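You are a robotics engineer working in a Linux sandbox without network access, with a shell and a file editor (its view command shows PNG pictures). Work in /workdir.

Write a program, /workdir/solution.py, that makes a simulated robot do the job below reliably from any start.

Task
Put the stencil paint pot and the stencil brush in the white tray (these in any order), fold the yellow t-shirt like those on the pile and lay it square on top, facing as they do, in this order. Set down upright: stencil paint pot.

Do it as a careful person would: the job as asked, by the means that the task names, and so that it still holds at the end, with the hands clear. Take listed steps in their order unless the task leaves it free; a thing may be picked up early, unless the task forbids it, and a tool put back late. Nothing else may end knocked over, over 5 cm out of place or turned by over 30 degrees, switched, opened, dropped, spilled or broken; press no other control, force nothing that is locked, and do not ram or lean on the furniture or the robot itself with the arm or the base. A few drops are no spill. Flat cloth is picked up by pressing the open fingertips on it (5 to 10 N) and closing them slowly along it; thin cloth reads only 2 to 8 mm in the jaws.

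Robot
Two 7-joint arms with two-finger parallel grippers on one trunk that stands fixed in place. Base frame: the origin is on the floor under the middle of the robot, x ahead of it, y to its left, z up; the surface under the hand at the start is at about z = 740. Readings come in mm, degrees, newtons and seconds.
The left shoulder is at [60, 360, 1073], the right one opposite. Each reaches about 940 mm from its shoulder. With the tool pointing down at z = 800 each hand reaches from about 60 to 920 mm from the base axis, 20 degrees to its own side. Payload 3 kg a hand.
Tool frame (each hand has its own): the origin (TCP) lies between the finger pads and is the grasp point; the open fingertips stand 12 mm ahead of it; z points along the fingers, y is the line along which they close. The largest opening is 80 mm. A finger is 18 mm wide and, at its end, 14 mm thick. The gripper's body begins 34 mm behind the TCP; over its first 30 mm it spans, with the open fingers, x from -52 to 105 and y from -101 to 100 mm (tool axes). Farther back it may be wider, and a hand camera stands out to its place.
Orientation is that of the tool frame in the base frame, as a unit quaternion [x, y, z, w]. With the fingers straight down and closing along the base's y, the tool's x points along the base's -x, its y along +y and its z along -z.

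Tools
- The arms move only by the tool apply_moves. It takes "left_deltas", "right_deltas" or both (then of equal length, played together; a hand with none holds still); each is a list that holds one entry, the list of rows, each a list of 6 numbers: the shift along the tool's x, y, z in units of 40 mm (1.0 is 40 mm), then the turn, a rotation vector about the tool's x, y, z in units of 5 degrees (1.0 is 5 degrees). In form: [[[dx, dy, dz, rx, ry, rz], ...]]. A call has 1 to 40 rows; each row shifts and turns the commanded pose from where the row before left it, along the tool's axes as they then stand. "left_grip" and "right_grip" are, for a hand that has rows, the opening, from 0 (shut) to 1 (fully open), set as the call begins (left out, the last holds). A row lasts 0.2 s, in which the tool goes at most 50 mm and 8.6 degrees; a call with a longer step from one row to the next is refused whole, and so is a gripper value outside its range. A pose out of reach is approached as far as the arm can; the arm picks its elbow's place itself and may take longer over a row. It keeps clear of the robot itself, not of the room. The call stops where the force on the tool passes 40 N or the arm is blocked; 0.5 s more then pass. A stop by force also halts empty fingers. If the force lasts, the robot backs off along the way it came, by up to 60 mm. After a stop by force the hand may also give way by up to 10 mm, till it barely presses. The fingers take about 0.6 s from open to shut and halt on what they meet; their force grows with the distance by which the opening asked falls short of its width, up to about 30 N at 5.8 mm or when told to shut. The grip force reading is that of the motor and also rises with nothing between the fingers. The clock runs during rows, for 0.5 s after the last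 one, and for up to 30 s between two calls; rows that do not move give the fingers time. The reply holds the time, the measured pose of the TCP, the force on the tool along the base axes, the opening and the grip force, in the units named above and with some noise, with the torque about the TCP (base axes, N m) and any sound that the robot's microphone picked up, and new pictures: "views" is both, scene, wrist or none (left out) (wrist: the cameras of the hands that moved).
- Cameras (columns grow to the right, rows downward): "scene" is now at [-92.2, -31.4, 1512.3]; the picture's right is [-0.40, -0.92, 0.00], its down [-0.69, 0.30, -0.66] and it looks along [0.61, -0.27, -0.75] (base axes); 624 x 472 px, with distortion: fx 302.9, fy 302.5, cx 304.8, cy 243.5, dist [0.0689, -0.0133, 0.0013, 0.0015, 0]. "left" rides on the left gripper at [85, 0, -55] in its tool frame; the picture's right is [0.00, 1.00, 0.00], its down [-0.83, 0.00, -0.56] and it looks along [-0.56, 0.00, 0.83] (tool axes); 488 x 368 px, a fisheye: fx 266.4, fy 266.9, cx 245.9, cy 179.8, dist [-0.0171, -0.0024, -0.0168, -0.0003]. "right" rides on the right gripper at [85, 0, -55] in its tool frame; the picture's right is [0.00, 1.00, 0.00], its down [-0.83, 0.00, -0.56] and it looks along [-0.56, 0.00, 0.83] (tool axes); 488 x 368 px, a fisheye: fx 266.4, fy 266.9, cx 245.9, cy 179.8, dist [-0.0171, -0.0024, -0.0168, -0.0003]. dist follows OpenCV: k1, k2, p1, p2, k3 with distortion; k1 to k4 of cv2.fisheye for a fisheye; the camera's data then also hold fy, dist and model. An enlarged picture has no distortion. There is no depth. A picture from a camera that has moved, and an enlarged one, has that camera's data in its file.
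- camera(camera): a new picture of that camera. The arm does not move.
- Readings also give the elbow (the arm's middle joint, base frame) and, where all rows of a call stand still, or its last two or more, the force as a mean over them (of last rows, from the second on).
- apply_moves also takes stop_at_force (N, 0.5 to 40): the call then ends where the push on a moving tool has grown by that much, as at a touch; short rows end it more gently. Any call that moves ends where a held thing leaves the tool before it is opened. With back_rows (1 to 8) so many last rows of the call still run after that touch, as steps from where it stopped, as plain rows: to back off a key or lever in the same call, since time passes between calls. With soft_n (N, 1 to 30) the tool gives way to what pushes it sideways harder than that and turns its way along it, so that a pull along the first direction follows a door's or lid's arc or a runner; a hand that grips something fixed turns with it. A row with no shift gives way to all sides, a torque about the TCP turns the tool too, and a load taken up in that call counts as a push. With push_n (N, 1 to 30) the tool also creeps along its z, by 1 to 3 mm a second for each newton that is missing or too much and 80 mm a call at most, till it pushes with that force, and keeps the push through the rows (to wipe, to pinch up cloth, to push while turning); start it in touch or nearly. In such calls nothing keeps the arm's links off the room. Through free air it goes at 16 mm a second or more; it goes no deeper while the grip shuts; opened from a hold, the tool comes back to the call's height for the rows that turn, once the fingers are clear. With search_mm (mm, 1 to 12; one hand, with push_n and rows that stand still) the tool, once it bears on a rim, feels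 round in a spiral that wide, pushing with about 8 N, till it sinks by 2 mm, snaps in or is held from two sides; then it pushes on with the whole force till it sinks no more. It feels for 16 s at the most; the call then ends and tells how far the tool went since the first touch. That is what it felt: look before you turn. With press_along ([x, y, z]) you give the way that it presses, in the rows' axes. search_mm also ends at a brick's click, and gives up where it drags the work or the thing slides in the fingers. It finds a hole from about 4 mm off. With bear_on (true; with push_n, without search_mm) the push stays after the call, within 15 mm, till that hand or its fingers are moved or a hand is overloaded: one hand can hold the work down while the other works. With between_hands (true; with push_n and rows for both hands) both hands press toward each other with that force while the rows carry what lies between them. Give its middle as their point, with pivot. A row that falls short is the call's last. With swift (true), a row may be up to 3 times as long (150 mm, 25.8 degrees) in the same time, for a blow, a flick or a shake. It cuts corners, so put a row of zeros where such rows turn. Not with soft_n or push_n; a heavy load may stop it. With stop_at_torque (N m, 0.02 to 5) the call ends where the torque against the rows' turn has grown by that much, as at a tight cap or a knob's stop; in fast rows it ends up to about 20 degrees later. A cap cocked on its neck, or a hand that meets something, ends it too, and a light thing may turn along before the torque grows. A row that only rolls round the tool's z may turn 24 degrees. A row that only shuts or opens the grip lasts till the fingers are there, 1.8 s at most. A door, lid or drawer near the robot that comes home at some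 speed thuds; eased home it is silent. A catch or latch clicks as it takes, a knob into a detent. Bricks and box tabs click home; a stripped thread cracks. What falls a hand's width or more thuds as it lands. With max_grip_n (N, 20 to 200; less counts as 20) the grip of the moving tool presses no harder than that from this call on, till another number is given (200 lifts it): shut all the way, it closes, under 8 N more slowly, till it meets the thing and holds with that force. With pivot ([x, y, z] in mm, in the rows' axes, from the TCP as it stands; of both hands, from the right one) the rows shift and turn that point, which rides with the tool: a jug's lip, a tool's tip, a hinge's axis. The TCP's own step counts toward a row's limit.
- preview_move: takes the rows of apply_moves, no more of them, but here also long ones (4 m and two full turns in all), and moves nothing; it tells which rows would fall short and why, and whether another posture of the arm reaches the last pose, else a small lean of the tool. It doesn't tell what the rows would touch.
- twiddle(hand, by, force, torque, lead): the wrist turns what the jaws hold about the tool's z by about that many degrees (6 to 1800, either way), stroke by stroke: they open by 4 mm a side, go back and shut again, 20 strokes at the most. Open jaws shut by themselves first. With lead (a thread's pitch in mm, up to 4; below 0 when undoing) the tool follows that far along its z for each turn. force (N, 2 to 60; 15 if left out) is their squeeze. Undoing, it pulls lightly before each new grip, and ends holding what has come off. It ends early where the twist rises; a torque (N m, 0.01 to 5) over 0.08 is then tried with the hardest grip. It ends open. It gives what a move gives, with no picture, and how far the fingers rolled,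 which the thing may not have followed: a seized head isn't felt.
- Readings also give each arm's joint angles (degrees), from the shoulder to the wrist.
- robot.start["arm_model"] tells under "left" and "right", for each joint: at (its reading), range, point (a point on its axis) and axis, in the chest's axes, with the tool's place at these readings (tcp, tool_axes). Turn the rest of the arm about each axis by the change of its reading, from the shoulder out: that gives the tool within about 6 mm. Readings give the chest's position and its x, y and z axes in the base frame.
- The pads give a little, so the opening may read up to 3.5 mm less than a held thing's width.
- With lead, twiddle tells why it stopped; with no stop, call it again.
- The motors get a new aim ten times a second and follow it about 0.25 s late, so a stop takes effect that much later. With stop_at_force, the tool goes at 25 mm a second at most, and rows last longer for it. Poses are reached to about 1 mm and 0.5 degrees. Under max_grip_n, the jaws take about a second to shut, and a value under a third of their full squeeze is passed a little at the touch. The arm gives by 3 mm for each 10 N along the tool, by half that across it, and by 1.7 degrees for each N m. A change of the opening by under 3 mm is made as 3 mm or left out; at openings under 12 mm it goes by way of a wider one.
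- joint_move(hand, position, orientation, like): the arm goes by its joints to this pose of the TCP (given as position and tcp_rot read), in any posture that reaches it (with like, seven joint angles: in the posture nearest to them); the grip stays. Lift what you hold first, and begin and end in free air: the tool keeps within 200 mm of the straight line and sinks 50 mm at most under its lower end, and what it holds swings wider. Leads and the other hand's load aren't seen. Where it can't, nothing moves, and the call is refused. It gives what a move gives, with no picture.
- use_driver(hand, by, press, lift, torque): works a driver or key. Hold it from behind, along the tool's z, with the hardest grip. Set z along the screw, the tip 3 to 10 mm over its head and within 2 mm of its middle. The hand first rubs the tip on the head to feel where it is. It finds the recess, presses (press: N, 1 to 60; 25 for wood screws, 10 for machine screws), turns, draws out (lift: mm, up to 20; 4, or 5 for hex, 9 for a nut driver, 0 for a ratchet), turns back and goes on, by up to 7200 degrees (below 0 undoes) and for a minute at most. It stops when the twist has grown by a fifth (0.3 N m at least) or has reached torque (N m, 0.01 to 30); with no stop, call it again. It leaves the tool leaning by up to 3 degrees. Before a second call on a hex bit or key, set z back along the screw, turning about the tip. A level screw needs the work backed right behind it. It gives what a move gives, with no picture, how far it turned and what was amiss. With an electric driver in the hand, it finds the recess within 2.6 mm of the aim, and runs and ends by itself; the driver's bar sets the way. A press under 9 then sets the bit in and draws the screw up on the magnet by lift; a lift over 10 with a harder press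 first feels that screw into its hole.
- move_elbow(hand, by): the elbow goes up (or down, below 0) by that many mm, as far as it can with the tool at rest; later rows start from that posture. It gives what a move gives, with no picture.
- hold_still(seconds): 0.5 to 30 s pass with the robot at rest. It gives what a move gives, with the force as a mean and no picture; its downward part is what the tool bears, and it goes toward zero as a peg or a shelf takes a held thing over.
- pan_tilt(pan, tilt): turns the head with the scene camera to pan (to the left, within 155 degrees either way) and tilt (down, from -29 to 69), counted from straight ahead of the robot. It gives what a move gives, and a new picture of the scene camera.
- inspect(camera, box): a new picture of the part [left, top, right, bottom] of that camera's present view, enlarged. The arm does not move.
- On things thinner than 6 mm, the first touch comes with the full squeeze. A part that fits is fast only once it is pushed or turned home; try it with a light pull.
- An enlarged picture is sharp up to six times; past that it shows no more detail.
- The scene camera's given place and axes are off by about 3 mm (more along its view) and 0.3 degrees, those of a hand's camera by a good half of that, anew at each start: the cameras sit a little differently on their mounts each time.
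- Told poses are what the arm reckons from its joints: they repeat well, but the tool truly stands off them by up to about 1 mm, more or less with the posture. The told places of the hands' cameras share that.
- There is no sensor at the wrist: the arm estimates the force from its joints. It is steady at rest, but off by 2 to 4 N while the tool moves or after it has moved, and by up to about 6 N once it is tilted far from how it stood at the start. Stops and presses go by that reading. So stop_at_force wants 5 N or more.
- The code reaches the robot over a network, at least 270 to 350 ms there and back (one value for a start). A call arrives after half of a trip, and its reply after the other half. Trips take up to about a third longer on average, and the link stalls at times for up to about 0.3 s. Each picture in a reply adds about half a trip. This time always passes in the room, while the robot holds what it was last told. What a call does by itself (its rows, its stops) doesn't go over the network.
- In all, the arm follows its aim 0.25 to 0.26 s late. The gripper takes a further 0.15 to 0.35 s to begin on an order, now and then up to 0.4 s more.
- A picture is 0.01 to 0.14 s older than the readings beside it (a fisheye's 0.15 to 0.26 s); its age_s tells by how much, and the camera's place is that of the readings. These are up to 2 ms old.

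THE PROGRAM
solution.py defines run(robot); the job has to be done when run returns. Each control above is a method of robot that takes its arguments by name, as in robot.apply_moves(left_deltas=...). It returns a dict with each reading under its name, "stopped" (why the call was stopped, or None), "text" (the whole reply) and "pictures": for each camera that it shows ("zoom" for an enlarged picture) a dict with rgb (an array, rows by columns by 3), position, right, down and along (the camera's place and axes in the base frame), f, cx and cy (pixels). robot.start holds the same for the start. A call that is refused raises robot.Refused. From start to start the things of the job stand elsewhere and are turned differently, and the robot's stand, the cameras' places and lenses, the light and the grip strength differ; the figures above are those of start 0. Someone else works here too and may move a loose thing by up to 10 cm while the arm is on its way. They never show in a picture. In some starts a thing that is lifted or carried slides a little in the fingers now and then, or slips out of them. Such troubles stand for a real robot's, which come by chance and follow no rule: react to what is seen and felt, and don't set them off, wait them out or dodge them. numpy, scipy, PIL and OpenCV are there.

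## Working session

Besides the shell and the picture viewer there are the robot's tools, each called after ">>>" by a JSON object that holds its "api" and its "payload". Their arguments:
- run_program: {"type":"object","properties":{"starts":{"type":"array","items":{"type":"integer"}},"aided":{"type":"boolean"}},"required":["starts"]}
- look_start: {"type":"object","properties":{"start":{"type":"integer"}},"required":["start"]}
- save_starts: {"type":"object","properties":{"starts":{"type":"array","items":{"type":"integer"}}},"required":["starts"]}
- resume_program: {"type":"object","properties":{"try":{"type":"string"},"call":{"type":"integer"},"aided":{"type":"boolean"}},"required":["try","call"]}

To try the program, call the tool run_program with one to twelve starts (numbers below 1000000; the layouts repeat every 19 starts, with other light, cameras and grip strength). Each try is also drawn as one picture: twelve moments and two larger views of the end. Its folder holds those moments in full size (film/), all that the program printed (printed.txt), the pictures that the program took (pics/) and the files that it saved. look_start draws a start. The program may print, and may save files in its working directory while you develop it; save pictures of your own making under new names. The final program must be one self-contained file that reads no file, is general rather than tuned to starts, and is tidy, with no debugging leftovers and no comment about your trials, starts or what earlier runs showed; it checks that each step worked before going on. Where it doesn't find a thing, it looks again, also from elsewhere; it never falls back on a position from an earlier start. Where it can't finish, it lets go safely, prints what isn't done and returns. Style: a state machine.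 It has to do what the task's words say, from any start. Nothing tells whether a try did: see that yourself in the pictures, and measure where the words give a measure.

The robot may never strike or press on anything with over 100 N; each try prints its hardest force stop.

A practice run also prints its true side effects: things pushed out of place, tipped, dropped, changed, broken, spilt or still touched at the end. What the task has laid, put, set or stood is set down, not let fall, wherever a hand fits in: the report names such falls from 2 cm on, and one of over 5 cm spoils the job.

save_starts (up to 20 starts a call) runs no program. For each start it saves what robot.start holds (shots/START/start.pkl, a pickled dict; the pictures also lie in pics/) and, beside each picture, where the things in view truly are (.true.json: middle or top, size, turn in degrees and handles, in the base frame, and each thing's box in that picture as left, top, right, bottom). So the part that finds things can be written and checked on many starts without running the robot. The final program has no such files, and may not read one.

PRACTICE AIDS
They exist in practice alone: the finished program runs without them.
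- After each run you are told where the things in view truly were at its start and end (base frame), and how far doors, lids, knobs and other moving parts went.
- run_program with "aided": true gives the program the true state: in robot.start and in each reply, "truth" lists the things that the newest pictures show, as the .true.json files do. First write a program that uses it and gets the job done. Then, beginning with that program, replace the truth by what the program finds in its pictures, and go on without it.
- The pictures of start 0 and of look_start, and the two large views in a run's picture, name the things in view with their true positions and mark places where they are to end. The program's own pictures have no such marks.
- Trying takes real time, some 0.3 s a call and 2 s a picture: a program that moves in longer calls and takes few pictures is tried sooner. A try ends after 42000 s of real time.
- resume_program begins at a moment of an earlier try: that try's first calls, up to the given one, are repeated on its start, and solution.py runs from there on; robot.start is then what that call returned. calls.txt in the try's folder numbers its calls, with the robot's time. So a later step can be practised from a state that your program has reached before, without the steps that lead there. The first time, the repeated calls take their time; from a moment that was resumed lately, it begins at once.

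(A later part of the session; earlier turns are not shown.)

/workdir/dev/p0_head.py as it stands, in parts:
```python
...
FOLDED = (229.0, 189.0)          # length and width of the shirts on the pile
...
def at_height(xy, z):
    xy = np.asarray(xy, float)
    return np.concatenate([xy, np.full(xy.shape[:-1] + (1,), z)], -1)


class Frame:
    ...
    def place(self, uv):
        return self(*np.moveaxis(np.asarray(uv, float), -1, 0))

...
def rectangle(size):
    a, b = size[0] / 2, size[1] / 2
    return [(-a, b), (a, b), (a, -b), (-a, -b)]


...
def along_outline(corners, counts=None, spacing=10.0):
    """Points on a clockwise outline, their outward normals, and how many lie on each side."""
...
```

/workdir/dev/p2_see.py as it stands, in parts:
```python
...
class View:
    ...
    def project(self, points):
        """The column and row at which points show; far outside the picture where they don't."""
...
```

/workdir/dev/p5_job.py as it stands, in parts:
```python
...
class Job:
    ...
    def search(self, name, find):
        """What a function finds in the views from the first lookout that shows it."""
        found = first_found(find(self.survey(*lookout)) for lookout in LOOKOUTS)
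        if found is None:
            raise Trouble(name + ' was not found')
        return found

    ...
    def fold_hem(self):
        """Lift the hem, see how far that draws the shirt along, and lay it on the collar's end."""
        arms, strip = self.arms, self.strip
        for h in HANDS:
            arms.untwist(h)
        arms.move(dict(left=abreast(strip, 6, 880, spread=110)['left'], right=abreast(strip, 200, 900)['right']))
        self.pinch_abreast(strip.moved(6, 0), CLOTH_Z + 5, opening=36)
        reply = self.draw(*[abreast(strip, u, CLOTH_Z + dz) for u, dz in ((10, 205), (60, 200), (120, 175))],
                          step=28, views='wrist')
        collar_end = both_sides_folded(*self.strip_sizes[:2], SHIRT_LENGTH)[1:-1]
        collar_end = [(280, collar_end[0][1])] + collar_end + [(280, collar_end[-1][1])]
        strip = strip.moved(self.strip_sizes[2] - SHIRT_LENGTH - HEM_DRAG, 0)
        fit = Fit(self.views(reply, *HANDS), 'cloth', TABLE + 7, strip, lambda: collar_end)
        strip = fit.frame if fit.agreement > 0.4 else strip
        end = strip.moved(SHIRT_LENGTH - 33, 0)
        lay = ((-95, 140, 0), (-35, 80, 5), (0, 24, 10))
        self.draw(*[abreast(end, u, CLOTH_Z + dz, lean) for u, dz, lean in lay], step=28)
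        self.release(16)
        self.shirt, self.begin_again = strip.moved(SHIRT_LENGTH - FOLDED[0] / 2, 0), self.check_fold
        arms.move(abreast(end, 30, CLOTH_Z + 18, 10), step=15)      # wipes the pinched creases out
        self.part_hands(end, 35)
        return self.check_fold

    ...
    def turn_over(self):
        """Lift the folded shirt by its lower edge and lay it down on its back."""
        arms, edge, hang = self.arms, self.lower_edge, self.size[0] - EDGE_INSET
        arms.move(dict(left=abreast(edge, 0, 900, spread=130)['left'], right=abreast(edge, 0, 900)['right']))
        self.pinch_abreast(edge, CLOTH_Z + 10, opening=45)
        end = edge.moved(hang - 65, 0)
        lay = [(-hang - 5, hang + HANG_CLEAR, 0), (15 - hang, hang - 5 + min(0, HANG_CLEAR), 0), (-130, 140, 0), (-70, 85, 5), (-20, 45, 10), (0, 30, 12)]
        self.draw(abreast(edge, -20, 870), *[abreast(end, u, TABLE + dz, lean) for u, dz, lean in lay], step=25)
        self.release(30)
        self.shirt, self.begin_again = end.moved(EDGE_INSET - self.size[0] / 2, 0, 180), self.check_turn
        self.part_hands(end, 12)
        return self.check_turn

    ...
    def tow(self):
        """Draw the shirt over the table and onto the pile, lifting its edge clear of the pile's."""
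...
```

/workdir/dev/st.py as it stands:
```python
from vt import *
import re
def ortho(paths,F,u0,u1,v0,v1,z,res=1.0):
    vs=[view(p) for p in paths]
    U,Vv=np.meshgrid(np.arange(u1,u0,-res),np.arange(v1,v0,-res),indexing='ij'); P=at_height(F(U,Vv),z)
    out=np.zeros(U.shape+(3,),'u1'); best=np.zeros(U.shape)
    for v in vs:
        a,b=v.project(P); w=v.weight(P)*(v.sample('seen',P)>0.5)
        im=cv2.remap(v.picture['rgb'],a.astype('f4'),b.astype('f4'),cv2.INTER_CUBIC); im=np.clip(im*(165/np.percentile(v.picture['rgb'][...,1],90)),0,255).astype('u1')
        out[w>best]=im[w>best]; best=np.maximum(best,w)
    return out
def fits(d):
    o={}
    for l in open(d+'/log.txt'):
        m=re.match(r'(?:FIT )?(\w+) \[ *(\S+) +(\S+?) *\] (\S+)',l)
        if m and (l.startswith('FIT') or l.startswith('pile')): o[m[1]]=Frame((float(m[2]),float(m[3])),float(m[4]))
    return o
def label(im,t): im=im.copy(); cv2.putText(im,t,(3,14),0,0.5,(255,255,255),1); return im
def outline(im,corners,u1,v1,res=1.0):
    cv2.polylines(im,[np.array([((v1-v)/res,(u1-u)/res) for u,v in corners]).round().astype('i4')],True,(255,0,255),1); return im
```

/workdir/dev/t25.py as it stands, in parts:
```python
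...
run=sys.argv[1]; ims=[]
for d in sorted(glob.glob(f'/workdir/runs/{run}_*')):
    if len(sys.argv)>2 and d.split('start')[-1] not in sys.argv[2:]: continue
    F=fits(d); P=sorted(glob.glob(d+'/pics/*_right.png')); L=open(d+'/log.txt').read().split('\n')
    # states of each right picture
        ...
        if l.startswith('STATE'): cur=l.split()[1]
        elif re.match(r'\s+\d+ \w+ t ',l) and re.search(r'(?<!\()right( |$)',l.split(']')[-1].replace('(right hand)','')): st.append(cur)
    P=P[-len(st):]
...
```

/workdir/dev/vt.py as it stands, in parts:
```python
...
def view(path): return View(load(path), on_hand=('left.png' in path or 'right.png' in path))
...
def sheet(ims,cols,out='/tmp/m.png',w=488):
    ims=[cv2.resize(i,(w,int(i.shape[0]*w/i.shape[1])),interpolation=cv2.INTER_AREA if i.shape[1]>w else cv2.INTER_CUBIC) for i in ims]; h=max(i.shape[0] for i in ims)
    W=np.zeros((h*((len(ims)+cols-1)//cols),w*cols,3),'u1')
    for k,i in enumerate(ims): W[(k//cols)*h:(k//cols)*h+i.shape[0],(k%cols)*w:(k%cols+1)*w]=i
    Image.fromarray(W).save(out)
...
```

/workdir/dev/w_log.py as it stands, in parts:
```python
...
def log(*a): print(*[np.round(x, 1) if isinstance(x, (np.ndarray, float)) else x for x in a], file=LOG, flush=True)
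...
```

>>> {"api": "run_program", "payload": {"starts": [145,146,147,148,149,150,151,152,153,154,155,156], "aided": true}}

```text
start 145: the program ran to its end; ended at 272 s after 108 calls; force stops 0; side effects: none; picture: runs/025_start145/film.png
truly, at the start (base frame, mm): stencil paint pot middle [455.0, 146.0, 766.0], turned 61.0 degrees; white tray inside top [719.0, 194.0, 744.0], turned -69.0 degrees; stencil brush middle [702.0, 20.0, 782.0], turned -135.0 degrees; yellow t-shirt middle [748.0, -288.0, 742.0], its own corners (two of the hem, then the upper outer ends) [[504.0, -142.0, 742.0], [532.0, -474.0, 742.0], [884.0, -530.0, 743.0], [841.0, -27.0, 743.0]], the middle of its top edge [950.0, -271.0, 742.0], 100% lying open; white tray middle [719.0, 194.0, 760.0], turned -69.0 degrees
truly, at the end (base frame, mm): stencil paint pot middle [734.0, 165.0, 770.0], turned 61.0 degrees; white tray inside top [719.0, 194.0, 744.0], turned -69.0 degrees; stencil brush middle [734.0, 244.0, 786.0], turned -137.0 degrees; yellow t-shirt middle [711.0, -663.0, 797.0], its own corners (two of the hem, then the upper outer ends) [[794.0, -625.0, 798.0], [798.0, -610.0, 787.0], [773.0, -637.0, 798.0], [773.0, -704.0, 800.0]], the middle of its top edge [815.0, -638.0, 782.0], 26% lying open; folded yellow t-shirt middle [697.0, -667.0, 771.0], turned -80.0 degrees; folded yellow t-shirt middle [717.0, -654.0, 750.0], turned -80.0 degrees; white tray middle [719.0, 194.0, 760.0], turned -69.0 degrees
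Not done: lay the t-shirt square on the pile

start 146: the program ran to its end; ended at 270 s after 110 calls; force stops 0; side effects: none; picture: runs/025_start146/film.png
truly, at the start (base frame, mm): stencil paint pot middle [520.0, 82.0, 766.0], turned -129.0 degrees; white tray inside top [683.0, 113.0, 744.0], turned -79.0 degrees; stencil brush middle [620.0, 295.0, 782.0], turned -145.0 degrees; yellow t-shirt middle [681.0, -292.0, 742.0], its own corners (two of the hem, then the upper outer ends) [[444.0, -133.0, 742.0], [455.0, -466.0, 742.0], [804.0, -540.0, 743.0], [787.0, -36.0, 743.0]], the middle of its top edge [884.0, -285.0, 742.0], 100% lying open; white tray middle [683.0, 113.0, 760.0], turned -79.0 degrees
truly, at the end (base frame, mm): stencil paint pot middle [690.0, 78.0, 770.0], turned -134.0 degrees; white tray inside top [683.0, 113.0, 744.0], turned -79.0 degrees; stencil brush middle [702.0, 159.0, 786.0], turned -145.0 degrees; yellow t-shirt middle [631.0, -720.0, 797.0], its own corners (two of the hem, then the upper outer ends) [[738.0, -716.0, 776.0], [680.0, -787.0, 783.0], [694.0, -731.0, 803.0], [747.0, -706.0, 752.0]], the middle of its top edge [708.0, -776.0, 796.0], 27% lying open; folded yellow t-shirt middle [607.0, -716.0, 771.0], turned -113.0 degrees; folded yellow t-shirt middle [616.0, -711.0, 750.0], turned -116.0 degrees; white tray middle [683.0, 113.0, 760.0], turned -79.0 degrees
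Not done: lay the t-shirt square on the pile

start 147: the program ran to its end; ended at 265 s after 109 calls; force stops 0; side effects: none; picture: runs/025_start147/film.png
truly, at the start (base frame, mm): stencil paint pot middle [637.0, -23.0, 766.0], turned 65.0 degrees; white tray inside top [681.0, 295.0, 744.0], turned -145.0 degrees; stencil brush middle [486.0, -1.0, 782.0], turned 99.0 degrees; yellow t-shirt middle [672.0, -275.0, 742.0], its own corners (two of the hem, then the upper outer ends) [[417.0, -148.0, 742.0], [470.0, -476.0, 742.0], [826.0, -505.0, 743.0], [745.0, -7.0, 743.0]], the middle of its top edge [872.0, -242.0, 742.0], 100% lying open; white tray middle [681.0, 295.0, 760.0], turned -145.0 degrees
truly, at the end (base frame, mm): stencil paint pot middle [685.0, 266.0, 770.0], turned 76.0 degrees; white tray inside top [681.0, 295.0, 744.0], turned -145.0 degrees; stencil brush middle [696.0, 343.0, 786.0], turned 103.0 degrees; yellow t-shirt middle [545.0, -646.0, 797.0], its own corners (two of the hem, then the upper outer ends) [[601.0, -576.0, 784.0], [566.0, -612.0, 783.0], [603.0, -650.0, 782.0], [614.0, -653.0, 792.0]], the middle of its top edge [649.0, -586.0, 792.0], 29% lying open; folded yellow t-shirt middle [527.0, -638.0, 771.0], turned -65.0 degrees; folded yellow t-shirt middle [540.0, -631.0, 750.0], turned -65.0 degrees; white tray middle [681.0, 295.0, 760.0], turned -145.0 degrees
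Not done: lay the t-shirt square on the pile

start 148: the program ran to its end; ended at 260 s after 110 calls; force stops 0; side effects: none; picture: runs/025_start148/film.png
truly, at the start (base frame, mm): stencil paint pot middle [534.0, 64.0, 766.0], turned -176.0 degrees; white tray inside top [826.0, 153.0, 744.0], turned -79.0 degrees; stencil brush middle [494.0, 182.0, 782.0], turned -126.0 degrees; yellow t-shirt middle [729.0, -266.0, 742.0], its own corners (two of the hem, then the upper outer ends) [[520.0, -72.0, 742.0], [479.0, -402.0, 742.0], [812.0, -530.0, 743.0], [874.0, -29.0, 743.0]], the middle of its top edge [931.0, -290.0, 742.0], 100% lying open; white tray middle [826.0, 153.0, 760.0], turned -79.0 degrees
truly, at the end (base frame, mm): stencil paint pot middle [810.0, 137.0, 770.0], turned 170.0 degrees; white tray inside top [826.0, 153.0, 744.0], turned -79.0 degrees; stencil brush middle [826.0, 195.0, 786.0], turned -120.0 degrees; yellow t-shirt middle [699.0, -700.0, 802.0], its own corners (two of the hem, then the upper outer ends) [[738.0, -629.0, 795.0], [753.0, -702.0, 783.0], [748.0, -656.0, 801.0], [779.0, -717.0, 791.0]], the middle of its top edge [799.0, -686.0, 783.0], 24% lying open; folded yellow t-shirt middle [689.0, -690.0, 771.0], turned -73.0 degrees; folded yellow t-shirt middle [698.0, -679.0, 750.0], turned -76.0 degrees; white tray middle [826.0, 153.0, 760.0], turned -79.0 degrees
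Not done: lay the t-shirt square on the pile

start 149: the program ran to its end; ended at 281 s after 116 calls; force stops 1, the hardest at 83 N; side effects: none; picture: runs/025_start149/film.png
truly, at the start (base frame, mm): stencil paint pot middle [534.0, -41.0, 766.0], turned -77.0 degrees; white tray inside top [646.0, 127.0, 744.0], turned -155.0 degrees; stencil brush middle [706.0, -57.0, 782.0], turned -21.0 degrees; yellow t-shirt middle [753.0, -383.0, 742.0], its own corners (two of the hem, then the upper outer ends) [[507.0, -239.0, 742.0], [538.0, -567.0, 741.0], [891.0, -624.0, 743.0], [844.0, -122.0, 743.0]], the middle of its top edge [955.0, -365.0, 742.0], 100% lying open; white tray middle [646.0, 127.0, 760.0], turned -155.0 degrees
truly, at the end (base frame, mm): stencil paint pot middle [652.0, 98.0, 770.0], turned -76.0 degrees; white tray inside top [656.0, 129.0, 744.0], turned -158.0 degrees; stencil brush middle [678.0, 174.0, 786.0], turned -27.0 degrees; yellow t-shirt middle [629.0, -662.0, 798.0], its own corners (two of the hem, then the upper outer ends) [[725.0, -655.0, 793.0], [727.0, -710.0, 770.0], [678.0, -646.0, 800.0], [665.0, -724.0, 799.0]], the middle of its top edge [733.0, -689.0, 818.0], 25% lying open; folded yellow t-shirt middle [615.0, -660.0, 771.0], turned -106.0 degrees; folded yellow t-shirt middle [627.0, -661.0, 750.0], turned -107.0 degrees; white tray middle [656.0, 129.0, 760.0], turned -158.0 degrees
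Setback: the arm was stopped in row 9 (left hand): the force on the tool passed its limit at 83 N (the readings are from after the stop); the commanded pose is now the measured one
Not done: lay the t-shirt square on the pile

start 150: the program ran to its end; ended at 254 s after 109 calls; force stops 0; side effects: none; picture: runs/025_start150/film.png
truly, at the start (base frame, mm): stencil paint pot middle [592.0, 117.0, 766.0], turned -104.0 degrees; white tray inside top [744.0, 296.0, 744.0], turned 160.0 degrees; stencil brush middle [514.0, 212.0, 782.0], turned -119.0 degrees; yellow t-shirt middle [681.0, -260.0, 742.0], its own corners (two of the hem, then the upper outer ends) [[433.0, -120.0, 742.0], [469.0, -451.0, 742.0], [823.0, -499.0, 743.0], [767.0, 3.0, 743.0]], the middle of its top edge [883.0, -238.0, 742.0], 100% lying open; white tray middle [744.0, 296.0, 760.0], turned 160.0 degrees
truly, at the end (base frame, mm): stencil paint pot middle [751.0, 267.0, 770.0], turned -11.0 degrees; white tray inside top [744.0, 296.0, 744.0], turned 160.0 degrees; stencil brush middle [718.0, 341.0, 786.0], turned -121.0 degrees; yellow t-shirt middle [694.0, -657.0, 799.0], its own corners (two of the hem, then the upper outer ends) [[773.0, -557.0, 792.0], [793.0, -649.0, 790.0], [770.0, -631.0, 811.0], [759.0, -677.0, 798.0]], the middle of its top edge [794.0, -628.0, 830.0], 27% lying open; folded yellow t-shirt middle [683.0, -657.0, 771.0], turned -72.0 degrees; folded yellow t-shirt middle [693.0, -646.0, 750.0], turned -75.0 degrees
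Not done: lay the t-shirt square on the pile

start 151: the program ran to its end; ended at 263 s after 108 calls; force stops 0; side effects: none; picture: runs/025_start151/film.png
truly, at the start (base frame, mm): stencil paint pot middle [571.0, 301.0, 766.0], turned -41.0 degrees; white tray inside top [774.0, 205.0, 744.0], turned -103.0 degrees; stencil brush middle [494.0, 78.0, 782.0], turned 169.0 degrees; yellow t-shirt middle [689.0, -230.0, 742.0], its own corners (two of the hem, then the upper outer ends) [[460.0, -61.0, 742.0], [456.0, -394.0, 742.0], [801.0, -483.0, 743.0], [807.0, 21.0, 743.0]], the middle of its top edge [892.0, -232.0, 742.0], 100% lying open; white tray middle [774.0, 205.0, 760.0], turned -103.0 degrees; folded yellow t-shirt middle [583.0, -522.0, 771.0], turned -91.0 degrees; folded yellow t-shirt middle [593.0, -520.0, 750.0], turned -93.0 degrees
truly, at the end (base frame, mm): stencil paint pot middle [768.0, 174.0, 770.0], turned -47.0 degrees; white tray inside top [774.0, 205.0, 744.0], turned -103.0 degrees; stencil brush middle [755.0, 251.0, 786.0], turned 175.0 degrees; yellow t-shirt middle [604.0, -523.0, 800.0], its own corners (two of the hem, then the upper outer ends) [[675.0, -462.0, 786.0], [643.0, -502.0, 783.0], [659.0, -528.0, 788.0], [679.0, -558.0, 785.0]], the middle of its top edge [716.0, -504.0, 799.0], 26% lying open; folded yellow t-shirt middle [577.0, -522.0, 771.0], turned -93.0 degrees; folded yellow t-shirt middle [593.0, -520.0, 750.0], turned -93.0 degrees; white tray middle [774.0, 205.0, 760.0], turned -103.0 degrees
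Not done: lay the t-shirt square on the pile

start 152: the program ran to its end; ended at 280 s after 105 calls; force stops 0; side effects: none; picture: runs/025_start152/film.png
truly, at the start (base frame, mm): stencil paint pot middle [577.0, 28.0, 766.0], turned 112.0 degrees; white tray inside top [755.0, 34.0, 744.0], turned -117.0 degrees; stencil brush middle [429.0, -153.0, 782.0], turned -145.0 degrees; yellow t-shirt middle [660.0, -396.0, 742.0], its own corners (two of the hem, then the upper outer ends) [[423.0, -236.0, 742.0], [433.0, -569.0, 742.0], [781.0, -645.0, 743.0], [767.0, -140.0, 743.0]], the middle of its top edge [862.0, -390.0, 742.0], 100% lying open; white tray middle [755.0, 34.0, 760.0], turned -117.0 degrees
truly, at the end (base frame, mm): stencil paint pot middle [742.0, 3.0, 770.0], turned 119.0 degrees; white tray inside top [755.0, 34.0, 744.0], turned -117.0 degrees; stencil brush middle [749.0, 83.0, 786.0], turned -147.0 degrees; yellow t-shirt middle [567.0, -809.0, 799.0], its own corners (two of the hem, then the upper outer ends) [[662.0, -835.0, 802.0], [643.0, -866.0, 783.0], [635.0, -799.0, 797.0], [566.0, -876.0, 802.0]], the middle of its top edge [662.0, -857.0, 797.0], 24% lying open; folded yellow t-shirt middle [572.0, -803.0, 771.0], turned -112.0 degrees; folded yellow t-shirt middle [581.0, -799.0, 750.0], turned -115.0 degrees; white tray middle [755.0, 34.0, 760.0], turned -117.0 degrees
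Not done: lay the t-shirt square on the pile

start 153: the program ran to its end; ended at 287 s after 110 calls; force stops 0; side effects: none; picture: runs/025_start153/film.png
truly, at the start (base frame, mm): stencil paint pot middle [467.0, 75.0, 766.0], turned 13.0 degrees; white tray inside top [764.0, 139.0, 744.0], turned -107.0 degrees; stencil brush middle [599.0, 117.0, 782.0], turned 178.0 degrees; yellow t-shirt middle [671.0, -241.0, 742.0], its own corners (two of the hem, then the upper outer ends) [[408.0, -131.0, 742.0], [484.0, -456.0, 742.0], [840.0, -460.0, 743.0], [725.0, 31.0, 743.0]], the middle of its top edge [868.0, -194.0, 742.0], 100% lying open; white tray middle [764.0, 139.0, 760.0], turned -107.0 degrees; folded yellow t-shirt middle [540.0, -590.0, 771.0], turned -115.0 degrees
truly, at the end (base frame, mm): stencil paint pot middle [758.0, 107.0, 770.0], turned 15.0 degrees; white tray inside top [764.0, 139.0, 744.0], turned -107.0 degrees; stencil brush middle [749.0, 186.0, 786.0], turned -175.0 degrees; yellow t-shirt middle [559.0, -601.0, 801.0], its own corners (two of the hem, then the upper outer ends) [[662.0, -590.0, 785.0], [629.0, -642.0, 782.0], [619.0, -608.0, 799.0], [615.0, -667.0, 799.0]], the middle of its top edge [654.0, -657.0, 815.0], 25% lying open; folded yellow t-shirt middle [532.0, -585.0, 771.0], turned -118.0 degrees; folded yellow t-shirt middle [548.0, -585.0, 750.0], turned -118.0 degrees; white tray middle [764.0, 139.0, 760.0], turned -107.0 degrees
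Not done: lay the t-shirt square on the pile

start 154: the program ran to its end; ended at 268 s after 110 calls; force stops 0; side effects: none; picture: runs/025_start154/film.png
truly, at the start (base frame, mm): stencil paint pot middle [426.0, 58.0, 766.0], turned -70.0 degrees; white tray inside top [802.0, 236.0, 744.0], turned -57.0 degrees; stencil brush middle [573.0, 248.0, 782.0], turned -64.0 degrees; yellow t-shirt middle [731.0, -197.0, 742.0], its own corners (two of the hem, then the upper outer ends) [[465.0, -96.0, 742.0], [550.0, -418.0, 742.0], [906.0, -412.0, 743.0], [777.0, 76.0, 743.0]], the middle of its top edge [927.0, -146.0, 742.0], 100% lying open; white tray middle [802.0, 236.0, 760.0], turned -57.0 degrees
truly, at the end (base frame, mm): stencil paint pot middle [824.0, 209.0, 770.0], turned -70.0 degrees; white tray inside top [802.0, 236.0, 744.0], turned -57.0 degrees; stencil brush middle [806.0, 288.0, 786.0], turned -61.0 degrees; yellow t-shirt middle [620.0, -656.0, 799.0], its own corners (two of the hem, then the upper outer ends) [[719.0, -651.0, 790.0], [710.0, -699.0, 783.0], [661.0, -617.0, 796.0], [714.0, -674.0, 798.0]], the middle of its top edge [711.0, -704.0, 791.0], 25% lying open; folded yellow t-shirt middle [610.0, -667.0, 771.0], turned -104.0 degrees; folded yellow t-shirt middle [620.0, -667.0, 750.0], turned -107.0 degrees
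Not done: lay the t-shirt square on the pile

start 155: the program ran to its end; ended at 275 s after 107 calls; force stops 0; side effects: none; picture: runs/025_start155/film.png
truly, at the start (base frame, mm): stencil paint pot middle [471.0, 50.0, 766.0], turned -8.0 degrees; white tray inside top [819.0, 114.0, 744.0], turned -71.0 degrees; stencil brush middle [609.0, 90.0, 782.0], turned -15.0 degrees; yellow t-shirt middle [678.0, -316.0, 742.0], its own corners (two of the hem, then the upper outer ends) [[430.0, -176.0, 742.0], [466.0, -507.0, 742.0], [820.0, -554.0, 743.0], [764.0, -53.0, 743.0]], the middle of its top edge [880.0, -294.0, 742.0], 100% lying open; white tray middle [819.0, 114.0, 760.0], turned -71.0 degrees
truly, at the end (base frame, mm): stencil paint pot middle [801.0, 101.0, 770.0], turned -4.0 degrees; white tray inside top [819.0, 114.0, 744.0], turned -71.0 degrees; stencil brush middle [819.0, 154.0, 786.0], turned -22.0 degrees; yellow t-shirt middle [775.0, -733.0, 798.0], its own corners (two of the hem, then the upper outer ends) [[846.0, -721.0, 789.0], [871.0, -732.0, 786.0], [820.0, -697.0, 799.0], [826.0, -788.0, 800.0]], the middle of its top edge [889.0, -729.0, 800.0], 26% lying open; folded yellow t-shirt middle [781.0, -737.0, 771.0], turned -92.0 degrees; folded yellow t-shirt middle [791.0, -736.0, 750.0], turned -95.0 degrees; white tray middle [819.0, 114.0, 760.0], turned -71.0 degrees
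Not done: lay the t-shirt square on the pile

start 156: the program ran to its end; ended at 268 s after 109 calls; force stops 0; side effects: none; picture: runs/025_start156/film.png
truly, at the start (base frame, mm): stencil paint pot middle [642.0, 60.0, 766.0], turned -145.0 degrees; white tray inside top [805.0, 196.0, 744.0], turned -98.0 degrees; stencil brush middle [578.0, 274.0, 782.0], turned -46.0 degrees; yellow t-shirt middle [657.0, -246.0, 742.0], its own corners (two of the hem, then the upper outer ends) [[425.0, -80.0, 742.0], [426.0, -413.0, 742.0], [772.0, -498.0, 743.0], [771.0, 7.0, 743.0]], the middle of its top edge [860.0, -245.0, 742.0], 100% lying open; white tray middle [805.0, 196.0, 760.0], turned -98.0 degrees
truly, at the end (base frame, mm): stencil paint pot middle [801.0, 163.0, 770.0], turned -145.0 degrees; white tray inside top [805.0, 196.0, 744.0], turned -98.0 degrees; stencil brush middle [834.0, 233.0, 786.0], turned -49.0 degrees; yellow t-shirt middle [704.0, -726.0, 799.0], its own corners (two of the hem, then the upper outer ends) [[779.0, -642.0, 783.0], [746.0, -679.0, 783.0], [747.0, -667.0, 794.0], [797.0, -727.0, 789.0]], the middle of its top edge [807.0, -710.0, 793.0], 24% lying open; folded yellow t-shirt middle [690.0, -726.0, 771.0], turned -63.0 degrees; folded yellow t-shirt middle [697.0, -721.0, 750.0], turned -66.0 degrees; white tray middle [805.0, 196.0, 760.0], turned -98.0 degrees
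Not done: lay the t-shirt square on the pile
```

```bash
cd /workdir/dev; cat > t27.py <<'E'
# per start: package, turned, first result, second result
from st import *
import sys
run=sys.argv[1]; ims=[]
for d in sorted(glob.glob(f'/workdir/runs/{run}_*')):
    if len(sys.argv)>2 and d.split('start')[-1] not in sys.argv[2:]: continue
    F=fits(d); P=sorted(glob.glob(d+'/pics/*_right.png')); L=open(d+'/log.txt').read().split('\n')
    st=[]; cur=None; var=''
    for l in L:
        if l.startswith('STATE'): cur=l.split()[1]
        elif l.startswith('VARIANT'): var+=' '+' '.join(l.split()[2:])
        elif re.match(r'\s+\d+ \w+ t ',l) and re.search(r'(?<!\()right( |$)',l.split(']')[-1].replace('(right hand)','')): st.append(cur)
    P=P[-len(st):]
    pk=[p for p,s in zip(P,st) if s=='check_fold'][0]; tu=[p for p,s in zip(P,st) if s=='check_turn'][0]
    ims.append(label(ortho([pk],F['package'],-150,150,-150,150,756,res=1.0),d.split('start')[-1]+var))
    ims.append(ortho([tu],F['turned'],-150,150,-150,150,756,res=1.0))
    for p in P[-2:]: ims.append(outline(ortho([p],F['pile'],-150,150,-150,150,800,res=1.0),rectangle(FOLDED),150,150))
sheet(ims,8,w=200)
E
rm -f /tmp/m.png; python3 t27.py 025; grep -h "^OFF\|^VARIANT" ../runs/025_*/log.txt | cut -c1-130
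```

```text
VARIANT 0 28.0 tow 80.0
OFF first centre [-6.8 -7.6] neck [110.1  -9.1] top 824.0 open 0.3 slab [-10.5   2.6] -80.0
VARIANT second True
OFF second centre [4.  3.2] neck [111.    3.1] top 820.0 open 0.3 slab [-10.5   2.6] -80.0
VARIANT 1 -25.0 hang False
OFF first centre [13.3  3.8] neck [117.3 -12. ] top 832.0 open 0.3 slab [-0.8 -1.3] -113.0
VARIANT second True
OFF second centre [22.7  4.6] neck [115.7 -15.9] top 828.0 open 0.3 slab [-0.8 -1.3] -113.0
VARIANT 2 28.0 tow 55.0
OFF first centre [-5.4 -1. ] neck [112.6  11.8] top 826.0 open 0.3 slab [-9.2  4.5] -65.0
VARIANT second False
OFF second centre [  2.8 -11.1] neck [122.8  -7.3] top 824.0 open 0.3 slab [-9.2  4.5] -65.0
VARIANT 3 28.0 hang True
OFF first centre [2.  0.9] neck [102.4 -15.9] top 830.0 open 0.2 slab [-4.   1.7] -73.0
VARIANT second False
OFF second centre [  2.7 -10.8] neck [102.4 -26.4] top 833.0 open 0.2 slab [-4.   1.7] -73.0
VARIANT 4 -25.0 tow 80.0
OFF first centre [-0.1 -1.6] neck [111.9  -9.2] top 823.0 open 0.3 slab [-4.1 -5.8] -106.0
VARIANT second True
OFF second centre [ 9.7 -3.1] neck [117.1  -1.6] top 831.0 open 0.2 slab [-4.4 -4.8] -106.0
VARIANT 5 28.0 hang False
OFF first centre [-1.2  0.3] neck [109.9  -7. ] top 822.0 open 0.3 slab [-2.5 -0.3] -72.0
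VARIANT second True
OFF second centre [ 8.  -3.7] neck [112.1  -6.7] top 836.0 open 0.3 slab [-2.5 -0.3] -72.0
VARIANT 6 28.0 tow 55.0
OFF first centre [5.7 1.4] neck [115.7   4.3] top 821.0 open 0.3 slab [-9.2 -2. ] -93.0
VARIANT second False
OFF second centre [17.8 -2.3] neck [129.3  19.6] top 835.0 open 0.3 slab [-9.2 -2. ] -93.0
VARIANT 7 -25.0 hang True
OFF first centre [-5.1  5.3] neck [100.4   6.2] top 827.0 open 0.2 slab [-2.8 -0.2] -112.0
VARIANT second False
OFF second centre [-5.2 -7.7] neck [100.9 -16.2] top 828.0 open 0.2 slab [-2.8 -0.2] -112.0
VARIANT 8 28.0 tow 80.0
OFF first centre [5.3 0.7] neck [111.3   0.6] top 828.0 open 0.3 slab [-11.7  -3.2] -118.0
VARIANT second True
OFF second centre [19.6 -5.6] neck [129.6 -13.8] top 838.0 open 0.2 slab [-11.7  -3.2] -118.0
VARIANT 9 28.0 hang False
OFF first centre [-5.1  3.4] neck [104.4 -21.3] top 823.0 open 0.3 slab [ 0.  -4.6] -104.0
VARIANT second True
OFF second centre [7.  8.6] neck [107.1 -15.5] top 824.0 open 0.2 slab [ 0.  -4.6] -104.0
VARIANT 10 -25.0 tow 55.0
OFF first centre [-13.1  13.2] neck [108.5  23.2] top 818.0 open 0.3 slab [-3.3 -2.4] -92.0
VARIANT second False
OFF second centre [-9.5  1.3] neck [104.1  11. ] top 823.0 open 0.3 slab [-3.3 -2.4] -92.0
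VARIANT 11 28.0 hang True
OFF first centre [ 4.7 -2. ] neck [104.6 -39.4] top 830.0 open 0.2 slab [-6.   1.2] -63.0
VARIANT second False
OFF second centre [ 6.5 -5.2] neck [105.5 -37.7] top 829.0 open 0.2 slab [-6.   1.2] -63.0
```

View /tmp/m.png

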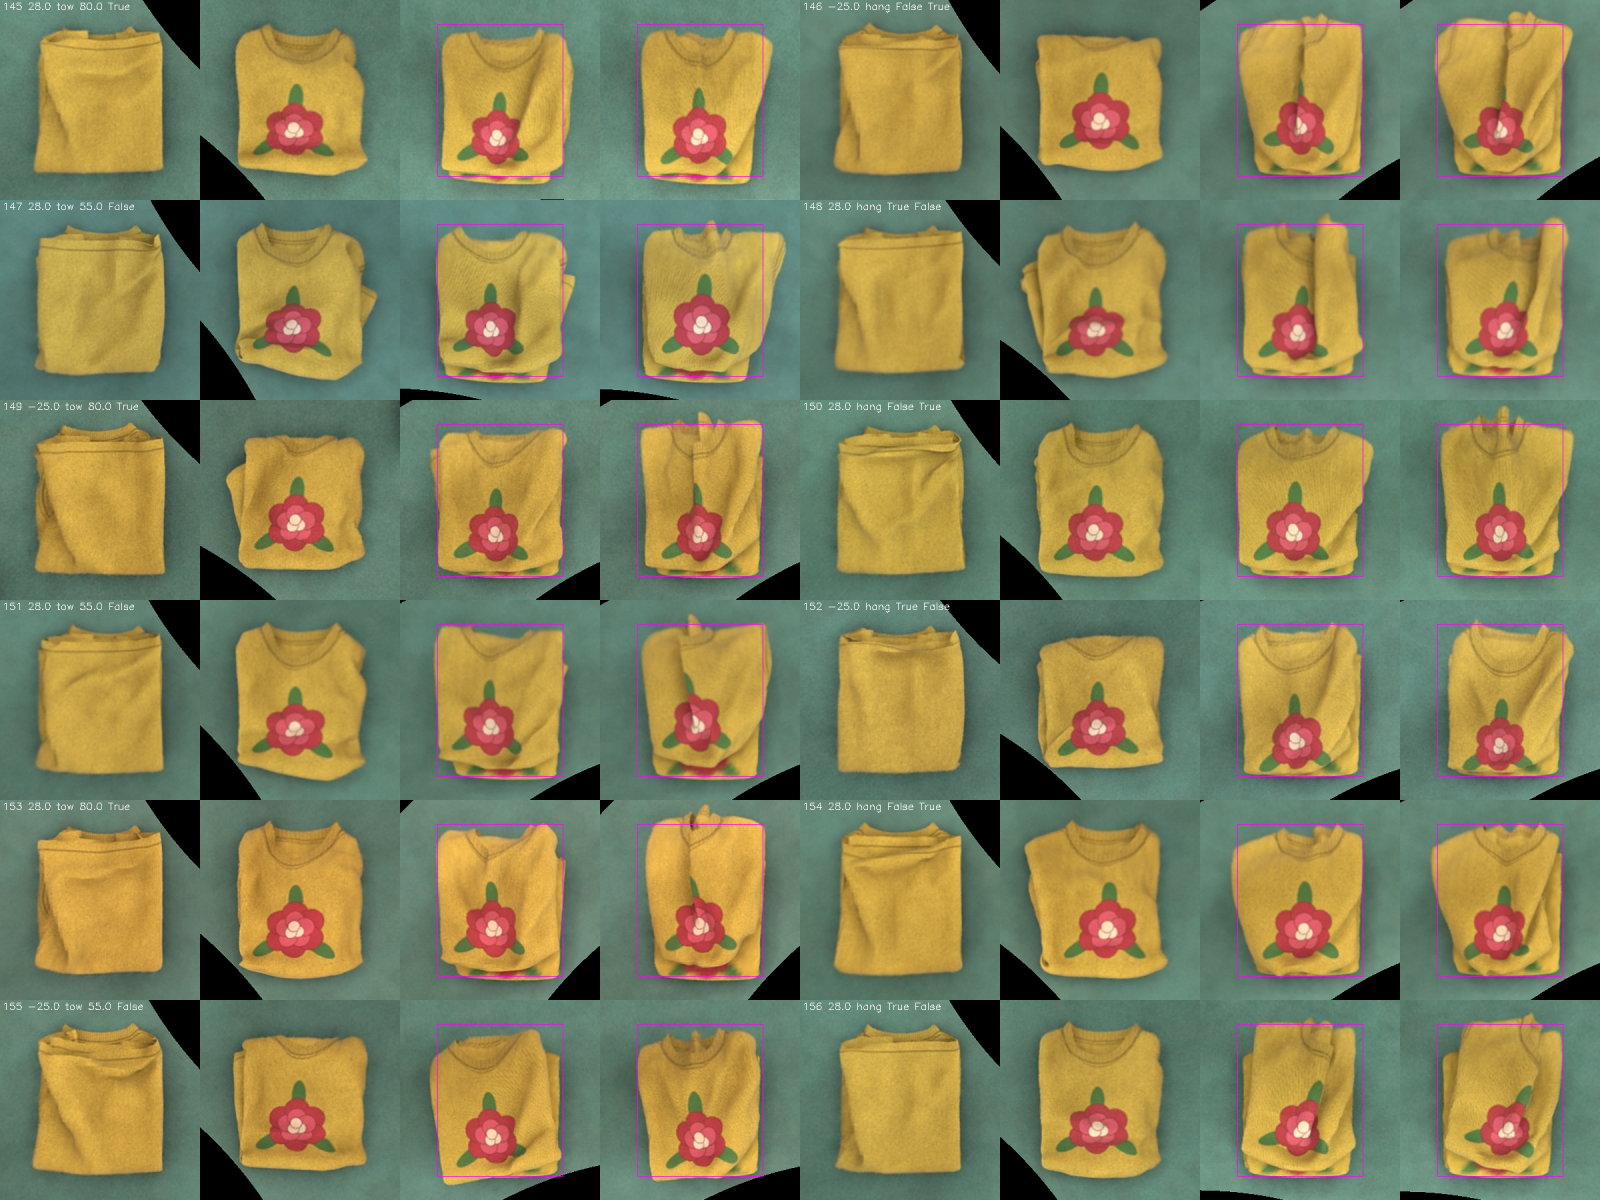

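```bash
cd /workdir/dev
grep -B7 -A6 "RAISED" ../runs/025_start149/log.txt | cut -c1-230; grep -h NOTE ../runs/025_*/log.txt | cut -c1-150 | sort | uniq -c; for s in 145 150 156; do tail -5 ../runs/025_start$s/log.txt | grep -o ' t [0-9.]* w[0-9]*' | tail -1; done
cat > t28.py <<'E'
from st import *
import sys,ast
run=sys.argv[1]; ims=[]
for k in sys.argv[2:]:
    d=f'/workdir/runs/{run}_start{k}'; F=fits(d)['pile']; p=sorted(glob.glob(d+'/pics/*_right.png'))[-1]
    t=ast.literal_eval([l for l in open(d+'/log.txt') if l.startswith('TRUTH')][-1][6:])
    v=view(p); im=cv2.resize(v.picture['rgb'],None,fx=2.5,fy=2.5,interpolation=cv2.INTER_CUBIC)
    def dots(P,c,r=3):
        a,b=v.project(np.array(P,float))
        for x,y in zip(a,b): cv2.circle(im,(int(x*2.5+1),int(y*2.5+1)),r,c,-1)
    dots(at_height(along_outline(F.place(rectangle(FOLDED)))[0],782),(255,0,255),1); dots([t['neck']],(0,0,255),4); dots(t['corners'],(255,255,255)); dots(t['own_corners'],(0,255,0))
    a,b=v.project(at_height(F.origin,790)); x,y=int(a*2.5),max(int(b*2.5),260)
    ims.append(label(im[y-260:y+260,x-260:x+260],k))
sheet(ims,3,w=520)
E
rm -f /tmp/m.png; python3 t28.py 021 133 134 135 137 138 140
```

```text
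   41 apply t 108.0 w1334 | l 329 -21 880 -55 0 0 F-0.7 gap 24.8 q [28  7 26 -6 30] el [ 276 1378] | r 551 -336 880 125 0 0 F0.0 gap 25.0 q [-50  15  50 -21  33] el [-419 1365] 
STATE check_first_side
   42 apply t 110.3 w1340 | l 440 19 1020 -55 0 0 F-0.9 gap 24.8 q [21 -3 21  1 53] el [ 311 1393] | r 636 -260 1019 125 -0 -0 F0.9 gap 25.0 q [-42  16  55 -15  58] el [-397 1365]  right left
   fit [384.5  45.9] -58.1 [97.5 84.9] agree 0.87
FIT A [384.5  45.9] -58.1
STATE fold_second_side
   43 apply t 113.5 w1368 | l 530 117 773 -58 -0 0 F0.6 gap 41.8 q [ 16  30  10 -13  22] el [ 284 1307] | r 751 -99 771 122 -0 -0 F2.1 gap 42.0 q [ -3  64  34 -38  55] el [-329 1149] STOP stopped in row 9 (left hand): the force on
RAISED Setback('the arm was stopped in row 9 (left hand): the force on the tool passed its limit at 83 N (the readings are from after the stop); the commanded pose is now the measured one')
TRUTH {'name': 'yellow t-shirt', 'centre': [536.0, -132.0, 745.0], 'corners': [[312.0, -16.0, 763.0], [566.0, -353.0, 745.0], [761.0, -116.0, 741.0], [522.0, 130.0, 747.0]], 'top_z': 766.0, 'own_corners': [[358.0, 26.0, 748.0], [5
   44 apply t 114.9 w1378 | l 529 117 773 -58 -0 -0 F0.8 gap 41.8 q [ 16  30  10 -13  22] el [ 284 1308] | r 751 -99 773 122 -0 -0 F2.0 gap 42.0 q [ -3  64  34 -38  55] el [-330 1150] 
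   45 apply t 116.7 w1380 | l 529 116 941 -58 -0 -0 F0.1 gap 41.8 q [11  8 16 -3 42] el [ 314 1376] | r 750 -99 940 122 -0 -0 F0.5 gap 42.0 q [ -6  49  39 -31  68] el [-337 1231] 
STATE check_second_side
   46 apply t 119.1 w1386 | l 418 7 1019 -58 -0 -0 F0.8 gap 41.8 q [20 -4 25  2 53] el [ 311 1394] | r 598 -281 1019 122 0 0 F0.8 gap 42.0 q [-46   5  55  -5  54] el [-365 1384]  right left
FIT B [387.3  47.7] -58.1
 t 270.9 w6020
 t 253.0 w5156
 t 266.6 w5652
```

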